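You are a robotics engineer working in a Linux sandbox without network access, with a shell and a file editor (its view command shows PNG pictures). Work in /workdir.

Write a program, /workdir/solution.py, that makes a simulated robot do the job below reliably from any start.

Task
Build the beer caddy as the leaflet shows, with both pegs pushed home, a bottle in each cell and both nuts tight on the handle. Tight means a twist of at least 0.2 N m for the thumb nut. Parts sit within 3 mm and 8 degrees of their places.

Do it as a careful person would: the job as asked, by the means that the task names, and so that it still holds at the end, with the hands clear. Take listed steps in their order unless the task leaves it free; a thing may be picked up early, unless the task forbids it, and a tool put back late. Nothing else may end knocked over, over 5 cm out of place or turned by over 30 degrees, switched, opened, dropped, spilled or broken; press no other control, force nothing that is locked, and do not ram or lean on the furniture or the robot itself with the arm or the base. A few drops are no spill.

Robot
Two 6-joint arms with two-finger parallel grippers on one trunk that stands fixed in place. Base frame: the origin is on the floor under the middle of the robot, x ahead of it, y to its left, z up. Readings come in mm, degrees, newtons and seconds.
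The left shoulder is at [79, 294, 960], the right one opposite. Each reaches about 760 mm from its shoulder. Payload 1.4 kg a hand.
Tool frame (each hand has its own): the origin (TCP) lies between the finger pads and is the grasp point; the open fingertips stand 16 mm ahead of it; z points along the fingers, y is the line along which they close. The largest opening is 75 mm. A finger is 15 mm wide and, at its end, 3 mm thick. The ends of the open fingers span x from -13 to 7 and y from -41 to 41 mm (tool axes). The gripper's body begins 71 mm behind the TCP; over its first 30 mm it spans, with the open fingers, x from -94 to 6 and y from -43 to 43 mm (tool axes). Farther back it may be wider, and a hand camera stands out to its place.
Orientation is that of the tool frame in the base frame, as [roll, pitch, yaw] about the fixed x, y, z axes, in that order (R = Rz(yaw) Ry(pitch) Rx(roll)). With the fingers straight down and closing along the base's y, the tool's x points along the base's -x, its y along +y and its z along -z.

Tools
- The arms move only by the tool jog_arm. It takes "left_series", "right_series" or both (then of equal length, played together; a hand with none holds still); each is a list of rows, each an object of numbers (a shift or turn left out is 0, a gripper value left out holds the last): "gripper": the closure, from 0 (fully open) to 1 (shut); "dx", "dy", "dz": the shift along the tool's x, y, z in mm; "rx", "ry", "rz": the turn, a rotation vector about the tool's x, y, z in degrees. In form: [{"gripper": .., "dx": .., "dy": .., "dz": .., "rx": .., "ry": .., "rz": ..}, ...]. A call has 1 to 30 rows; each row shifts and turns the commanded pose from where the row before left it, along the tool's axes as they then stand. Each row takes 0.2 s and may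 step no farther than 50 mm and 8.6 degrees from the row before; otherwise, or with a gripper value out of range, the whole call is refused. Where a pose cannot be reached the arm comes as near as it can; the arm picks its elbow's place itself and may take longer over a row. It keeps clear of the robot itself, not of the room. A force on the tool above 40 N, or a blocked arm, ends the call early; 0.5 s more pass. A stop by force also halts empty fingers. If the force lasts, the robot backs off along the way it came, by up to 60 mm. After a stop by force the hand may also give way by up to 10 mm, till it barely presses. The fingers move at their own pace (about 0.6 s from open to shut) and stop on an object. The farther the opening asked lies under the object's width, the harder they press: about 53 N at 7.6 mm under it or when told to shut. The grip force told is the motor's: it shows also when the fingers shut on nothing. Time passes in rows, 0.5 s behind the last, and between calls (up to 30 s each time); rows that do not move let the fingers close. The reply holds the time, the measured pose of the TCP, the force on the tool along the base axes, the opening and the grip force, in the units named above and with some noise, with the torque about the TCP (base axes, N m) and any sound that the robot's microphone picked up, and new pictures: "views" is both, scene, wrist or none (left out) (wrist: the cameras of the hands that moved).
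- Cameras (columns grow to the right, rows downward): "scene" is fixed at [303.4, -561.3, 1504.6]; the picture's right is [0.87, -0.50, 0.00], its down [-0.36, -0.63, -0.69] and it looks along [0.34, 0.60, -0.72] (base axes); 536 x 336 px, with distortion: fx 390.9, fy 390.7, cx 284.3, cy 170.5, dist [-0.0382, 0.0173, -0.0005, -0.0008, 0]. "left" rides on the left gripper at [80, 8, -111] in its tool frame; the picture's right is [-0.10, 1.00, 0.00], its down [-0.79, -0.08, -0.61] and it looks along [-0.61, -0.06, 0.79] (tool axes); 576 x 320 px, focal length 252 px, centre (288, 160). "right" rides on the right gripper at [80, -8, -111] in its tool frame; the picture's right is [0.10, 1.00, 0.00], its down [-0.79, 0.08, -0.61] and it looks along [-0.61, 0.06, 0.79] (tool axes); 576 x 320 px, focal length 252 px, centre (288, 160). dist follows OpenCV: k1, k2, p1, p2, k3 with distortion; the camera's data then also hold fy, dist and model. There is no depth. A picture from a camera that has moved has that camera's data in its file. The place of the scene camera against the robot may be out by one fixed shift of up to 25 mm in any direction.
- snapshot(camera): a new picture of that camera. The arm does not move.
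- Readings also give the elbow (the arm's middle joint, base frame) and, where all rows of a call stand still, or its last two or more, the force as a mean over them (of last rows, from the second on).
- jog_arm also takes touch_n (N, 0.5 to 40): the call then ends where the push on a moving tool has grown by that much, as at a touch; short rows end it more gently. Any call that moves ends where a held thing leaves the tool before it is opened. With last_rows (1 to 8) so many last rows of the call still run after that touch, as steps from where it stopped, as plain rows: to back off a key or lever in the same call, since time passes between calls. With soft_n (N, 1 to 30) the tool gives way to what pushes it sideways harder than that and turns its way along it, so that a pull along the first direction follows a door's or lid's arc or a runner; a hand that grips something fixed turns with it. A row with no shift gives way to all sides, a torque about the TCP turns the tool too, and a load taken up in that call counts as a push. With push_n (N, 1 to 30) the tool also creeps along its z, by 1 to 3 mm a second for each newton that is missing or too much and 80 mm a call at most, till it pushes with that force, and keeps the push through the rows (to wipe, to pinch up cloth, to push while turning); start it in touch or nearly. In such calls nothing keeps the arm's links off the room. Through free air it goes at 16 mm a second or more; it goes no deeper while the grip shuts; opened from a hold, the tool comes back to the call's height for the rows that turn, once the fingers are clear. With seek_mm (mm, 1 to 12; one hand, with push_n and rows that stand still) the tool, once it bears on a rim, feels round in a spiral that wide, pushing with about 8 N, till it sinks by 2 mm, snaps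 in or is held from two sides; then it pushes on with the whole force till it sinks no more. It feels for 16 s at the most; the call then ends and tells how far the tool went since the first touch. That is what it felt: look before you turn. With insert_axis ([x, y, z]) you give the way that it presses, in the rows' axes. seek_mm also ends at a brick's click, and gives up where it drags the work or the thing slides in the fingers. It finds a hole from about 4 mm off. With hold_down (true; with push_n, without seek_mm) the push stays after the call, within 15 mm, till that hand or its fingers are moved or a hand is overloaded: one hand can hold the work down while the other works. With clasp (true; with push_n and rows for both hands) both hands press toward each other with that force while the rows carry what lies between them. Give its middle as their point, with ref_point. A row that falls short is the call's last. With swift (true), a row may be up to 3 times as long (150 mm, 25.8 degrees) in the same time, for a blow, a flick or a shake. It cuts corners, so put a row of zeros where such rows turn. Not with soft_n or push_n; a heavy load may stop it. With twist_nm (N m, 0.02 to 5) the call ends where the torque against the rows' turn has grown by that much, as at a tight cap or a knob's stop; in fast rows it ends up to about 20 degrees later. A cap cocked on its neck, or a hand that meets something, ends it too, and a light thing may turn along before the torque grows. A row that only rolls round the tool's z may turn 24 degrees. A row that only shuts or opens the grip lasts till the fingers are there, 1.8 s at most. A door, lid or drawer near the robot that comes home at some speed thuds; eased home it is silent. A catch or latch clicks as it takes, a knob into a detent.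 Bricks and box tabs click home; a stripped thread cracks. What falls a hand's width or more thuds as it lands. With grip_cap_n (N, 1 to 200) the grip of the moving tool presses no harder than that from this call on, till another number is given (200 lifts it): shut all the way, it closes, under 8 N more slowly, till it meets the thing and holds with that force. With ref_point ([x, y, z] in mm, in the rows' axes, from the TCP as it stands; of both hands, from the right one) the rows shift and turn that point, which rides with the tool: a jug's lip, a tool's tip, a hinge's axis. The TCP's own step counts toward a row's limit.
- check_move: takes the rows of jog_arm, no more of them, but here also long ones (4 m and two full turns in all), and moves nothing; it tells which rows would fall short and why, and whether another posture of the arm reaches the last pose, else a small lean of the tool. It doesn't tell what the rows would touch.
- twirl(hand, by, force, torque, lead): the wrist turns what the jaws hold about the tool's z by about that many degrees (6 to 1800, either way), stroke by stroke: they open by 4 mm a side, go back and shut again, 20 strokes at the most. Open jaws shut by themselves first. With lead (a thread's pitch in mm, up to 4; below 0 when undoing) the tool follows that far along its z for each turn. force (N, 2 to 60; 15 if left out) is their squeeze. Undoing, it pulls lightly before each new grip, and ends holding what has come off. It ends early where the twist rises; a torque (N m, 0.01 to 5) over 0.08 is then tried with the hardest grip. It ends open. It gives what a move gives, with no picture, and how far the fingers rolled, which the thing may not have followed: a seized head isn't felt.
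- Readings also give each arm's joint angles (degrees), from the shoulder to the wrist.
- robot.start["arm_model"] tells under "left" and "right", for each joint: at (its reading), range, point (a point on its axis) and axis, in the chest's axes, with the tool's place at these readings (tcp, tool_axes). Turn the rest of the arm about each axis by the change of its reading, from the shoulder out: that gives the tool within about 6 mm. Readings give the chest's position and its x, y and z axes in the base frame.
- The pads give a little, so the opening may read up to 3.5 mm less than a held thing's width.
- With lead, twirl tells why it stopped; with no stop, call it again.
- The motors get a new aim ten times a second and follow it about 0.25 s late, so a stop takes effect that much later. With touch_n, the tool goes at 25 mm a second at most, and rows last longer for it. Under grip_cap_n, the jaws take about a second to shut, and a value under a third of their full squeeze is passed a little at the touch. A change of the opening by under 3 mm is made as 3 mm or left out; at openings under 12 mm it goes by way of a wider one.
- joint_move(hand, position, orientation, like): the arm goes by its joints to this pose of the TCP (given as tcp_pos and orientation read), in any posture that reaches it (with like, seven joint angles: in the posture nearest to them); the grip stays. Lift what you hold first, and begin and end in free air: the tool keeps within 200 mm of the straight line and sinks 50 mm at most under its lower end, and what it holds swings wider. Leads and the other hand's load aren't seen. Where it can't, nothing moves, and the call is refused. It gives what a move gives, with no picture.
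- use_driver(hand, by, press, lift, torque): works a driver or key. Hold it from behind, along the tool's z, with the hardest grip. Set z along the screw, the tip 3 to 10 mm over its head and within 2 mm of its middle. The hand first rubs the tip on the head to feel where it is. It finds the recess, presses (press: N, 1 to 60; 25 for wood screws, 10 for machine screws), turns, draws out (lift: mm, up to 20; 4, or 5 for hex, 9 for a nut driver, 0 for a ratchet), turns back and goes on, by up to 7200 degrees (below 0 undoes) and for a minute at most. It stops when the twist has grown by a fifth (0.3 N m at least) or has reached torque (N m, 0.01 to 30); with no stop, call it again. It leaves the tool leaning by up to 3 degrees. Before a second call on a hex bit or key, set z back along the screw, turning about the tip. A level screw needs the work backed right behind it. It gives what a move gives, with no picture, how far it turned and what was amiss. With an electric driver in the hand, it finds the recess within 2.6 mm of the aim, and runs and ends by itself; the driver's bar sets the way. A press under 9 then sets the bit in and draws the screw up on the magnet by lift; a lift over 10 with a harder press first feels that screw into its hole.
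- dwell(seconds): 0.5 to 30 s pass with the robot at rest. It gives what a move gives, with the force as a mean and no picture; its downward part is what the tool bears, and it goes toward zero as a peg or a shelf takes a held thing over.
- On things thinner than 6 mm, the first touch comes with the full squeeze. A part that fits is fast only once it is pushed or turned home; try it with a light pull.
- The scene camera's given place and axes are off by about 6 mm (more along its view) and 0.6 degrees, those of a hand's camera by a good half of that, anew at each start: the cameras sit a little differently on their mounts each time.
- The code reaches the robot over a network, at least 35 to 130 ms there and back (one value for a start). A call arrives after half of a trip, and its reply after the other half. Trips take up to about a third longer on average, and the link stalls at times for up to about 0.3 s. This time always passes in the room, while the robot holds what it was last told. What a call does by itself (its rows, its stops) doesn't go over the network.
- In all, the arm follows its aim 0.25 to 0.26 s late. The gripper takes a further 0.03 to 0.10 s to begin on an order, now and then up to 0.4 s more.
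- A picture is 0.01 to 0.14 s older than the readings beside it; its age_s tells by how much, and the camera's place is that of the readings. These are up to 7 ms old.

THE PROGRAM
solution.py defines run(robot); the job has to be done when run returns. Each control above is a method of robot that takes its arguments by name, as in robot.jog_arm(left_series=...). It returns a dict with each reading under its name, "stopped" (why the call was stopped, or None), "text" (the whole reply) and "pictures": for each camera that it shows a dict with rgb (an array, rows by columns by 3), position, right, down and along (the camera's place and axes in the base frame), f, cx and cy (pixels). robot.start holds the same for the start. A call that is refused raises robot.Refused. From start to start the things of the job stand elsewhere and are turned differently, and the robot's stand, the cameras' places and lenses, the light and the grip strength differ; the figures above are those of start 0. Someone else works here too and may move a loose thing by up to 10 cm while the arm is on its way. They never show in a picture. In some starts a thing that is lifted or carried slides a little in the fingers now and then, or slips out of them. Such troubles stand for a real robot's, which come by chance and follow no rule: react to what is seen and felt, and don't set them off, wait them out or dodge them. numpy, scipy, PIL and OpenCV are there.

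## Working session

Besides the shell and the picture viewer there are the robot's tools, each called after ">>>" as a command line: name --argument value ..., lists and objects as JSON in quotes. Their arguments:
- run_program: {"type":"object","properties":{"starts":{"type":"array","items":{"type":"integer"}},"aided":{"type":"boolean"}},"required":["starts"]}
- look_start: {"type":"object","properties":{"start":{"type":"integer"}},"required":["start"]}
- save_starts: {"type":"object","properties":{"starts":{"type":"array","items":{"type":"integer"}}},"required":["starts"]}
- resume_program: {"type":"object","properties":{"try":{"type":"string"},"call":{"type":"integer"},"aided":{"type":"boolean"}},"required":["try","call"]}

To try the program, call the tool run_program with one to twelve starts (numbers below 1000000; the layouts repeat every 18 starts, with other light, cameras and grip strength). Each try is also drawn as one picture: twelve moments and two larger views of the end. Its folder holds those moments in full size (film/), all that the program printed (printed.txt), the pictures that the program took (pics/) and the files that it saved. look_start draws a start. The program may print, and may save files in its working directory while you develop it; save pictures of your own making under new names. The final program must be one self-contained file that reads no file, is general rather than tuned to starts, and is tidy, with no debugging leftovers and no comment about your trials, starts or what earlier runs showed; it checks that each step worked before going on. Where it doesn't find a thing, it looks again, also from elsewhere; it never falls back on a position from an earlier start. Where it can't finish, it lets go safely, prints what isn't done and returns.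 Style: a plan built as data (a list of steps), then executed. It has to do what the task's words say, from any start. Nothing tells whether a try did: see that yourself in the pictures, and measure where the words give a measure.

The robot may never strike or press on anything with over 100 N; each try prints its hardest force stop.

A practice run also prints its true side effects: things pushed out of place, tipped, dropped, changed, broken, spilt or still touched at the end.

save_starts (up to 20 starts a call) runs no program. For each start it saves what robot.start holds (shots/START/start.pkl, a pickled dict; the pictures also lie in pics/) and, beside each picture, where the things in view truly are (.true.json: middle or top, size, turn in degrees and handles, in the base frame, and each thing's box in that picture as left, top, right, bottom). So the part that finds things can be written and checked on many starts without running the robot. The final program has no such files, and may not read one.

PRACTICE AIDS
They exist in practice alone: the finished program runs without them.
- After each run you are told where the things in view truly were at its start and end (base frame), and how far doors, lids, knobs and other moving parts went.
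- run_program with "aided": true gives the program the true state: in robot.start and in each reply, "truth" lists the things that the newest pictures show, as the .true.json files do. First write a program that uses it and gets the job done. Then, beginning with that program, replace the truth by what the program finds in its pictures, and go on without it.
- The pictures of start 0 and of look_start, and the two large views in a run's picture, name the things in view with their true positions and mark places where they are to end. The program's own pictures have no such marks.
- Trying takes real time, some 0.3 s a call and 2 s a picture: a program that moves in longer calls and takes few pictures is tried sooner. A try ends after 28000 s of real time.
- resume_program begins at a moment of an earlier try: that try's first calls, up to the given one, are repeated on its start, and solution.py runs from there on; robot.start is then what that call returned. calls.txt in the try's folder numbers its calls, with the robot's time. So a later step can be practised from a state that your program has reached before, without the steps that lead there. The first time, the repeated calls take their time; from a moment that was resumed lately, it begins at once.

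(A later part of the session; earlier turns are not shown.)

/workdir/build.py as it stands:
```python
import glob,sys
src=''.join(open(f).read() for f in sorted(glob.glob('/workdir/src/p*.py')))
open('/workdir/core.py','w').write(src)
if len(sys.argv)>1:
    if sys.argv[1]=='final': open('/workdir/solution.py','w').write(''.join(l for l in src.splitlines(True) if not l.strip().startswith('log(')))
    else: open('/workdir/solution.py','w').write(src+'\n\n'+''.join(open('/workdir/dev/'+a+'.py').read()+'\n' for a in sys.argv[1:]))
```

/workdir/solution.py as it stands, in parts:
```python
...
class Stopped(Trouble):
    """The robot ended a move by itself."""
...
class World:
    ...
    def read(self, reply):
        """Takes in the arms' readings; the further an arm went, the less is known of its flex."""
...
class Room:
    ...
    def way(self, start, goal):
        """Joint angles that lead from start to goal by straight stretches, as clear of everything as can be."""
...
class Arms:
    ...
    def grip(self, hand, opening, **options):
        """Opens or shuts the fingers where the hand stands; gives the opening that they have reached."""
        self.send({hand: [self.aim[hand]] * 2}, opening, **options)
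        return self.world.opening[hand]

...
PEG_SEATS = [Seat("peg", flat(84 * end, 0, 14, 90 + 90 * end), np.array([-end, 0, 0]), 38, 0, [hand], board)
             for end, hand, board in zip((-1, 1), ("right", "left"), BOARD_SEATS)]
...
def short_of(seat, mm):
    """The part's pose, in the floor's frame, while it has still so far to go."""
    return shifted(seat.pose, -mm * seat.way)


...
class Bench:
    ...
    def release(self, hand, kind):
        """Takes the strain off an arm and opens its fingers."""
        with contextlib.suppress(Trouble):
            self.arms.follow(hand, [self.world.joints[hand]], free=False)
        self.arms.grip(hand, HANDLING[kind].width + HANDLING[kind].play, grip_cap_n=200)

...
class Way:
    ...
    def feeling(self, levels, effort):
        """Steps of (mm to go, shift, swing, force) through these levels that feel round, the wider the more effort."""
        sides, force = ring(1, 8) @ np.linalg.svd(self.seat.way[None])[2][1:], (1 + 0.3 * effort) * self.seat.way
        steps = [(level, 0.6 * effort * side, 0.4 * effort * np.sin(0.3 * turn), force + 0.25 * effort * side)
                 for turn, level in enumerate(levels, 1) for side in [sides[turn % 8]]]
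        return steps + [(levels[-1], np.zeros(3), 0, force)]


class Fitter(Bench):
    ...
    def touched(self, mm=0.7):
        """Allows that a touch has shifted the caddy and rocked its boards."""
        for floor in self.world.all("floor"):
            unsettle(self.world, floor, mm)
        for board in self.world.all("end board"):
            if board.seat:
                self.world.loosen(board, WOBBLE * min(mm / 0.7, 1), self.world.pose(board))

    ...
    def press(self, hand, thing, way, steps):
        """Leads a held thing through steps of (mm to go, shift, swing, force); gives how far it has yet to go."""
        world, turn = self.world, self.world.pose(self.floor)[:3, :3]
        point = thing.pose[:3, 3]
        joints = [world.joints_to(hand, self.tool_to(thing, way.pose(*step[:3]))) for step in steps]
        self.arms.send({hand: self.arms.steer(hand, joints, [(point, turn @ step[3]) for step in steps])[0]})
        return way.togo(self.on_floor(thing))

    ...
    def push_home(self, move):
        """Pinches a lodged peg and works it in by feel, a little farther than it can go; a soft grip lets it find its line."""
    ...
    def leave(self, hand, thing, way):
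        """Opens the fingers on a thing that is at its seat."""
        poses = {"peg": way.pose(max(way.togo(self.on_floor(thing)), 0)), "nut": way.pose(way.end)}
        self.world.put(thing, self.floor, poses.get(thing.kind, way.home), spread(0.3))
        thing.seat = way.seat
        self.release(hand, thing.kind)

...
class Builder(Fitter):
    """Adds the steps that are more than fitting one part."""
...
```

```bash
cd /workdir; sed -n '2119,2132p;2272,2322p;2562,2768p' solution.py; grep -n "class Stopped" -A4 solution.py; grep -n "def send" -A50 solution.py; grep -n "def withdraw" -A25 solution.py
```

```text
    def check_grip(self, hand):
        """Tells whether a hand has lost what it held; over its rack or seat, a part mostly falls back into that."""
        world, thing = self.world, self.world.held(hand)
        if thing is None or holds(thing.kind, world.opening[hand]):
            return False
        parent, pose, seat = thing.berth
        if parent and norm((world.pose(parent) @ pose - world.pose(thing))[:2, 3]) < 20:
            world.put(thing, parent, pose, spread(1, z=1, tilt=0.7, yaw=0.7))
            thing.seat = seat
        else:
            self.lose(thing)
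        self.release(hand, thing.kind)
        return True

    def grasp(self, move):
        """Shuts the fingers on the thing of a move."""
        world, arms, hand, thing = self.world, self.arms, move.hand, move.thing
        handling = HANDLING[thing.kind]
        turn = inv(world.pose(thing)) @ min(alike(thing.kind, world.pose(thing)),
                                            key=lambda pose: norm(difference(pose, move.take.pose)[1]))
        self.reach(hand, move.take.tools, handling.width + handling.play)
        for mm, least in ((20, 0.44), (0, 0.34)):  # close by, the thing lies in the hand's shadow
            self.confirm(hand, thing, least)
            tool = world.pose(thing) @ turn @ move.grip
            shift, twist = difference(move.take.tools[1], tool)
            if norm(shift) > 9 or norm(twist) > 9:
                raise Changed(f"the {thing.kind} has been moved")
            arms.line(hand, *([backed(tool, 42)] * (mm > 0)), backed(tool, mm), mm=8 if mm else 4, free=mm > 0)
        arms.settle(hand, tool, 2.0, 2)
        width, thing.grip = arms.grip(hand, 0), move.grip
        if not holds(thing.kind, width):
            arms.grip(hand, handling.width + handling.play)
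            arms.line(hand, backed(arms.tool(hand), 45))
            raise Changed(f"the fingers shut to {width:.1f} mm instead of holding the {thing.kind}")
        return turn

    def note_grip(self, hand, thing, slip=np.eye(4), doubt=1.0):
        """Starts afresh on how a thing sits in the fingers."""
        self.world.put(thing, self.world.tool[hand], slip @ inv(thing.grip), EXACT)
        self.world.loosen(thing, doubt * GRIPPED, self.arms.tool(hand))

    def take(self, move):
        """Takes a thing and lifts it free; one that has entered its seat stays in it."""
        world, arms, hand, thing = self.world, self.arms, move.hand, move.thing
        turn = self.grasp(move)
        seat, thing.berth = thing.seat, (thing.parent, thing.pose, thing.seat)
        started = seat and is_started(seat, thing.pose)
        shift, twist = difference(frame(), inv(arms.tool(hand)) @ world.pose(thing) @ turn @ move.grip)
        self.note_grip(hand, thing, frame(shift * [1, 0, 1], from_rotvec(twist * [0, 1, 0])))
        thing.seat = None
        if not started:
            way = -(seat.entry + 10) * world.pose(self.floor)[:3, :3] @ seat.way if seat else HANDLING[thing.kind].rise * UP
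            arms.line(hand, shifted(arms.tool(hand), way), mm=6, free=False)
        self.look(hand)

    def release(self, hand, kind):
        """Takes the strain off an arm and opens its fingers."""
        with contextlib.suppress(Trouble):
            self.arms.follow(hand, [self.world.joints[hand]], free=False)
        self.arms.grip(hand, HANDLING[kind].width + HANDLING[kind].play, grip_cap_n=200)

    def let_go(self, hand, kind):
        self.release(hand, kind)
        self.arms.withdraw(hand)

        return eye

    def lead_to(self, hand, thing, way, togo, free=True):
        """Moves a held thing along its way, without force."""
        levels = np.linspace(way.togo(self.on_floor(thing)), togo, 5)[1:]
        self.arms.line(hand, *(self.tool_to(thing, way.pose(level)) for level in levels), mm=6, free=free)

    def press(self, hand, thing, way, steps):
        """Leads a held thing through steps of (mm to go, shift, swing, force); gives how far it has yet to go."""
        world, turn = self.world, self.world.pose(self.floor)[:3, :3]
        point = thing.pose[:3, 3]
        joints = [world.joints_to(hand, self.tool_to(thing, way.pose(*step[:3]))) for step in steps]
        self.arms.send({hand: self.arms.steer(hand, joints, [(point, turn @ step[3]) for step in steps])[0]})
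        return way.togo(self.on_floor(thing))

    def review(self, hand, thing, eye):
        """Looks at a held thing after it has touched the caddy; gives it in the floor's frame."""
        self.touched()
        self.world.loosen(thing, SLID, self.arms.tool(hand))
        self.look(eye, [thing])
        return self.on_floor(thing)

    def lead_in(self, hand, thing, way, eye):
        """Advances a held thing, feeling round wherever it catches; tells whether it got to its place."""
        seat, still = way.seat, np.zeros(3)
        togo, stride, effort = way.togo(self.on_floor(thing)), 4.0, 0
        while effort < 6 and togo > way.end + 2:
            goal = max([togo - stride, way.end - 1.5] + [gate - 4 for gate in way.course.gates if gate < togo - 1])
            if effort == 0:
                levels = np.linspace(togo, goal, int((togo - goal) / 3) + 3)[1:]
                steps = [(level, still, 0, 0.5 * seat.way) for level in levels]
            else:
                goal = togo - 2
                steps = way.feeling([goal] * 20, effort)
            before, togo = togo, self.press(hand, thing, way, steps + steps[-1:])
            if effort and (thing.kind == "peg" or effort % 3 == 0):  # a peg that catches shoves the caddy along
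                togo = way.togo(self.review(hand, thing, eye))
            if thing.kind == "peg" and norm((way.pose(togo) - self.on_floor(thing))[:3, 3]) > 5.5:
                back = (togo - way.start) * self.world.pose(self.floor)[:3, :3] @ seat.way
                self.arms.line(hand, shifted(self.arms.tool(hand), back), mm=6, free=False)
                raise Changed("the peg has missed its hole")
            went = before - togo > max(0.5 * (before - goal), 2 if effort else 0)
            stride, effort = min(2 * stride, 20) if went and togo < goal + 2.5 else 4.0, 0 if went else effort + 1
            if effort and thing.kind == "forked divider" and togo > way.course.gates[-1] + 4:
                way.straighten()  # a dipped prong that finds the notch would wedge in it
        if togo < way.end + 3:  # it may have dropped in while it was still dipped
            self.press(hand, thing, way, [(way.end - 0.5, still, 0, way.course.force * seat.way)] * 3)
        return togo < way.end + 3

    def line_up(self, hand, thing, way, eye):
        """Brings a held thing to just before its seat, by eye."""
        for gap in (8, 3):
            self.lead_to(hand, thing, way, way.seat.entry + gap)
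            self.look(eye, [thing])
            if thing.kind in ("handle", "nut"):
                self.aim_at_studs(way)
        self.arms.settle(hand, self.tool_to(thing, way.pose(way.seat.entry + 2)), 0.8)

    def fit(self, hand, thing, seat):
        """Carries a held thing to its seat and leads it in; gives the way that it went."""
        way = self.best_way(hand, thing, seat)
        if not is_started(seat, self.on_floor(thing)):
            tools = [self.tool_to(thing, way.pose(togo)) for togo in (way.start, seat.entry, way.end)]
            self.reach(hand, tools + [backed(tools[-1])])
        thing.berth = self.floor, way.home, seat
        for _ in range(3):
            self.world.loosen(thing, SLID, self.arms.tool(hand))
            eye = self.watch(hand, thing, way)
            if not is_started(seat, self.on_floor(thing)):
                self.line_up(hand, thing, way, eye)
            done = self.lead_in(hand, thing, way, eye)
            pose = self.review(hand, thing, eye)
            if done and way.togo(pose) < way.end + 4 or is_lodged(seat, pose):
                return way
            if not done:
                self.back_out(hand)
        raise Changed(f"the {thing.kind} does not go into its place")

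    def push_home(self, move):
        """Pinches a lodged peg and works it in by feel, a little farther than it can go; a soft grip lets it find its line."""
        hand, peg, way = move.hand, move.thing, Way(move.thing.seat, move.thing.seat.pose)
        self.grasp(move)
        togo, peg.berth = way.togo(peg.pose), (self.floor, peg.pose, peg.seat)
        self.world.attach(peg, self.world.tool[hand])
        peg.seat = None
        self.arms.grip(hand, 0, grip_cap_n=6)
        self.press(hand, peg, way, way.feeling(np.linspace(togo, -5, 29), effort=2))
        self.leave(hand, peg, way)
        self.touched(3.0)

    def back_out(self, hand):
        """Draws a held thing out of its seat, if it is in it; a lodged peg is left there, since the caddy would follow it."""
        thing = self.world.held(hand)
        seat = thing and thing.berth[2]
        for _ in range(3):
            if not seat or not is_started(wider := seat._replace(entry=seat.entry + 14), self.on_floor(thing)):
                return
            way = self.best_way(hand, thing, wider)
            if is_lodged(seat, self.on_floor(thing)):
                return self.leave(hand, thing, Way(seat, seat.pose))
            if thing.kind == "forked divider":  # dipped, it would take the notched one along
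                way.straighten()
            self.lead_to(hand, thing, way, way.start, free=False)
            self.review(hand, thing, hand)

    def leave(self, hand, thing, way):
        """Opens the fingers on a thing that is at its seat."""
        poses = {"peg": way.pose(max(way.togo(self.on_floor(thing)), 0)), "nut": way.pose(way.end)}
        self.world.put(thing, self.floor, poses.get(thing.kind, way.home), spread(0.3))
        thing.seat = way.seat
        self.release(hand, thing.kind)

    def centre(self, hand, bottle, way):
        """Lifts a bottle that stands between the open fingers over to the middle of its cell, if it is off it.

        Only while a bottle stands free does its cap tell where its foot is."""
        world, arms = self.world, self.arms
        for _ in range(3):
            world.loosen(bottle, 1.5 * ON_BENCH)
            for eye in HANDS:
                self.look(eye, [bottle])
            if norm((bottle.pose - way.home)[:2, 3]) < 1.9:
                return
            world.attach(bottle, world.tool[hand])
            bottle.seat = None
            arms.grip(hand, 0)
            arms.settle(hand, self.tool_to(bottle, way.pose(3)), 0.5, 4)
            self.lead_to(hand, bottle, way, -1, free=False)
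            self.leave(hand, bottle, way)

    def sits(self, thing, seat, within=None):
        """Looks until it has seen where a part on the caddy lies; tells whether that is so near to its seat.

        Each further round of looks starts afresh, from better viewpoints and with more doubt."""
        within, middle = within or LEEWAY.get(thing.kind, 2.5), thing.shape.corners.mean(0) * UP
        play, found = PLAY.get(thing.kind, spread(0.3, z=0.3, tilt=0.7, yaw=0.3)), []
        for doubt in (0, within / 2, within / 2 + 8):
            self.world.put(thing, self.floor, short_of(seat, doubt) if doubt else thing.pose,
                           play + (doubt or 0.5 + within / 5) * np.abs([*seat.way, 0, 0, 0]))
            scores = [(0, 1e-6)]
            for eye in HANDS:
                scores.append(self.look(self.face(thing, eye) if doubt else eye, [thing]).get(thing, (0, 0)))
            agreements, outline = np.array(scores).T
            agreement = np.average(agreements, weights=outline)
            if outline.sum() > 8 and agreement > 0.48:
                rolled = thing.kind == "peg" and tilt_of(thing.pose) > 7
                if norm(apply(thing.pose, middle) - apply(seat.pose, middle)) < within and not rolled:
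                    return True
                found.append((agreement, thing.pose))
        pose = max(found, key=lambda entry: entry[0])[1] if found else None
        if pose is None and outline.sum() > 15 and agreement < 0.25:
            self.lose(thing)
        elif thing.kind == "peg":  # one that has crept out and rolled is hard to make out, and a push does it no harm
            self.world.put(thing, self.floor, short_of(seat, left_to_go(seat, pose) if found else 5),
                           spread(0.2) + 1.5 * np.abs([*seat.way, 0, 0, 0]))
            return False
        elif found:  # the fingers will square it as they shut
            thing.pose = frame(pose[:3, 3], seat.pose[:3, :3]) if is_started(seat, pose) else pose
            return False
        raise Changed(f"the {thing.kind} is not seen at its place")

    def free_hands(self, kept=None):
        """Sets down what the hands hold, except a part of the kind to be kept."""
        for thing in filter(None, map(self.world.held, HANDS)):
            if thing.kind != kept:
                self.park(thing)

    def prepare(self, seats):
        """Gives a move for a part for the first of the seats, or for the one that sits badly in it.

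        Loose things are put out of its way, and the caddy is moved if need be."""
        world, seat = self.world, seats[0]
        for _ in range(12):
            self.find(seat.kind)
            site, misfits = world.pose(self.floor), list(filter(None, [occupant(world, seat)]))
            things = misfits or stock(world, seat.kind)
            if not things:
                fallen = [thing for thing in world.things if thing.kind in LIES and part_of(thing.kind) == seat.kind]
                if not fallen:
                    raise Trouble(f"the {seat.kind} is lost")
                self.tip_over(fallen[0])
                continue
            moves = moves_to(world, seat, site, things, ignore=misfits)
            if moves and not moves[0].take.blockers + moves[0].give.blockers:
                return moves[0]
            uses = moves_to(world, seat, site, [None], ignore=things)
            if moves:
                tools = moves[0].take.tools + moves[0].give.tools
                blockers = moves[0].take.blockers + moves[0].give.blockers
                self.park(blockers[0], arm_space(world, moves[0].hand, seat.kind, tools))
            elif uses and is_loose(things[0]):
                things.sort(key=lambda thing: norm(world.pose(thing)[:2, 3] - arm_base(uses[0].hand)[:2]))
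                self.park(max(things, key=lambda thing: within_grasp(world, thing)), uses=uses)
            elif not self.move_caddy(seats):
                break
        raise NoWay(f"no way was found to bring the {seat.kind} to its place")

    def bring(self, seats):
        """Fits the part that a hand holds to the first of the seats, or else fetches one for it."""
        world = self.world
        if not any(map(world.held, HANDS)):
            move = self.prepare(seats)
            if lodger(world, seats[0]):
                self.push_home(move)
                return self.arms.withdraw(move.hand)
            self.take(move)
        hand = next(hand for hand in HANDS if world.held(hand))
29:class Stopped(Trouble):
30-    """The robot ended a move by itself."""
31-
32-
33-# ---------------------------------------------------------------- geometry (mm and degrees)
1568:    def send(self, aims, opening=None, **options):
1569-        """Plays each hand's list of aims, and keeps track of where the commands have got to."""
1570-        series = {hand: self.commands(hand, joints) for hand, joints in aims.items()}
1571-        count = max(map(len, series.values()))
1572-        extra = {} if opening is None else {"gripper": float(np.clip(1 - opening / 75, 0, 1))}
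1573-        for first in range(0, count - 1, 30):
1574-            part = {hand: (poses + poses[-1:] * count)[first:min(first + 31, count)] for hand, poses in series.items()}
1575-            self.reply = self.robot.jog_arm(
1576-                **{hand + "_series": [row(*step) | extra for step in zip(poses, poses[1:])] for hand, poses in part.items()},
1577-                **options)
1578-            self.world.read(self.reply)
1579-            self.aim |= {hand: joints_for(hand, poses[-1]) for hand, poses in part.items()}
1580-            short = re.search(r"\(row \d+: ([^;]*); short by", self.reply["text"])
1581-            if (reason := self.reply["stopped"]) or short:
1582-                self.restate_aims(part)
1583-                raise Stopped(reason.split(";")[0]) if reason else NoWay(short[1])
1584-            if any("leant" in key for key in self.reply):
1585-                raise Stopped("an arm leant on something")
1586-
1587-    def restate_aims(self, stopped):
1588-        """Commands the aims outright, since a stop has replaced them by poses that are not known closely."""
1589-        for hand in stopped:
1590-            self.sag[hand] = SAG
1591-            self.aim[hand] = self.steer(hand, [self.world.joints[hand]])[0][-1]
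1592-        for hand in HANDS:
1593-            pose = tool_at(hand, self.aim[hand])
1594-            orientation = Rotation.from_matrix(pose[:3, :3]).as_euler("xyz", degrees=True)
1595-            with contextlib.suppress(self.robot.Refused):
1596-                self.reply = self.robot.joint_move(hand=hand, position=pose[:3, 3].tolist(), orientation=orientation.tolist(),
1597-                                                   like=list(self.reply[hand + "_joint angles"]))
1598-        self.world.read(self.reply)
1599-
1600-    def steer(self, hand, way, pushes=None):
1601-        """Aims that make the joints pass through the angles of a way in spite of load and friction.
1602-
1603-        pushes: for each of them, a point in the tool's frame and the force (N) to be exerted there.
1604-        Also gives the way in which each joint went last."""
1605-        aims, now, ways, held = [], self.world.joints[hand], np.zeros(6), self.world.held(hand)
1606-        for number, joints in enumerate(way):
1607-            moving = np.abs(joints - now) > 0.05
1608-            ways, now = np.where(moving, np.sign(joints - now), ways), np.where(moving, joints, now)
1609-            tool, places, axes = chain(hand, joints)
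1610-            loads = [] if pushes is None else [pushes[number]]
1611-            if held and self.world.opening[hand] > 2:
1612-                loads.append((apply(held.pose, held.shape.corners.mean(0) * [1, 1, 0.8]), WEIGHTS[part_of(held.kind)] * UP))
1613-            load = sum(torques(places, axes, apply(tool, point), force) for point, force in loads)
1614-            friction = FRICTION + BEARING * np.abs(own_weight(tool, places, axes) + load)
1615-            aims.append(joints + self.sag[hand] + load / STIFFNESS + ways * friction)
1616-        # An arm that rests far from its aim counts as blocked, so friction is left to bear part of a heavy load.
1617-        eases = [joints + self.sag[hand] + load / STIFFNESS - share * np.sign(load) * friction for share in (0.3, 0.55, 0.8)]
1618-        near = [aim for aim in aims[-1:] + eases if norm(difference(tool, tool_at(hand, aim))[0]) < 42] + eases[-1:]
1675:    def withdraw(self, hand):
1676-        """Draws the hand straight out from among the things."""
1677-        way = Room(self.world, hand).way_out(self.world.joints[hand])
1678-        try:
1679-            if way:
1680-                self.follow(hand, way, free=False)
1681-        except NoWay:  # the robot may refuse a short step that stays near its body, and allow a long one
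1682-            self.follow(hand, way[-1:], free=False)
1683-
1684-    def grip(self, hand, opening, **options):
1685-        """Opens or shuts the fingers where the hand stands; gives the opening that they have reached."""
1686-        self.send({hand: [self.aim[hand]] * 2}, opening, **options)
1687-        return self.world.opening[hand]
1688-
1689-    def picture(self, hand):
1690-        return View(self.robot.snapshot(camera=hand)["pictures"][hand])
1691-
1692-
1693-# ---------------------------------------------------------------- how each part is held and where it goes
1694-
1695-def pinch(x, y, tip_z, yaw, pitch):
1696-    """The tool's pose that has the pads' ends at (x, y) and the lowest fingertip at tip_z."""
1697-    turn = pointing(yaw, pitch)
1698-    place = np.array([x, y, 0.0]) - 9 * turn[:, 2]
1699-    place[2] = tip_z - (FINGER_TIP @ turn.T)[:, 2].min()
1700-    return frame(place, turn)
```

```bash
cd /workdir; F=$(grep -l "def push_home" src/p*.py); echo $F; python - "$F" <<'E'
import sys
p=sys.argv[1]; s=open(p).read()
old="""        self.press(hand, peg, way, way.feeling(np.linspace(togo, -5, 29), effort=2))
"""
i=s.index("def push_home"); j=s.index("def back_out"); print(s[i:j])
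body=s[i:j]
tail=old+"""        self.leave(hand, peg, way)
        self.touched(3.0)
"""
assert body.count(tail)==1
new="""        try:
            self.press(hand, peg, way, way.feeling(np.linspace(togo, -5, 29), effort=2))
        finally:  # a hand that kept hold of the peg would take the caddy along
            self.leave(hand, peg, way)
            self.touched(3.0)
"""
open(p,'w').write(s[:i]+body.replace(tail,new)+s[j:])
E
python build.py final; python -m py_compile solution.py && echo compiles; diff final_056.py solution.py
python - <<'E'
import importlib.util, types, numpy as np
from unittest.mock import MagicMock
for name in ('final_056','solution'):
    spec=importlib.util.spec_from_file_location(name,name+'.py'); m=importlib.util.module_from_spec(spec); spec.loader.exec_module(m)
    for stop in (False,True):
        b=MagicMock(); seat=m.PEG_SEATS[0]
        peg=types.SimpleNamespace(kind='peg',seat=seat,pose=m.short_of(seat,4),berth=None)
        b.on_floor=lambda t:t.pose
        b.leave=lambda *a:m.Builder.leave(b,*a); b.release=lambda *a:m.Builder.release(b,*a)
        if stop: b.press.side_effect=m.Stopped('force')
        try: m.Builder.push_home(b,types.SimpleNamespace(hand='left',thing=peg)); end='returned'
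        except m.Stopped: end='Stopped passed on'
        print(name,'| force stop:',stop,'|',end,'| openings asked:',[c.args[1] for c in b.arms.grip.call_args_list],'| peg noted at seat:',peg.seat is seat)
E
```

```text
src/pa_fitting.py
def push_home(self, move):
        """Pinches a lodged peg and works it in by feel, a little farther than it can go; a soft grip lets it find its line."""
        hand, peg, way = move.hand, move.thing, Way(move.thing.seat, move.thing.seat.pose)
        self.grasp(move)
        togo, peg.berth = way.togo(peg.pose), (self.floor, peg.pose, peg.seat)
        self.world.attach(peg, self.world.tool[hand])
        peg.seat = None
        self.arms.grip(hand, 0, grip_cap_n=6)
        self.press(hand, peg, way, way.feeling(np.linspace(togo, -5, 29), effort=2))
        self.leave(hand, peg, way)
        self.touched(3.0)

    
compiles
2648,2650c2648,2652
<         self.press(hand, peg, way, way.feeling(np.linspace(togo, -5, 29), effort=2))
<         self.leave(hand, peg, way)
<         self.touched(3.0)
---
>         try:
>             self.press(hand, peg, way, way.feeling(np.linspace(togo, -5, 29), effort=2))
>         finally:  # a hand that kept hold of the peg would take the caddy along
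>             self.leave(hand, peg, way)
>             self.touched(3.0)
final_056 | force stop: False | returned | openings asked: [0, 36] | peg noted at seat: True
final_056 | force stop: True | Stopped passed on | openings asked: [0] | peg noted at seat: False
solution | force stop: False | returned | openings asked: [0, 36] | peg noted at seat: True
solution | force stop: True | Stopped passed on | openings asked: [0, 36] | peg noted at seat: True
```

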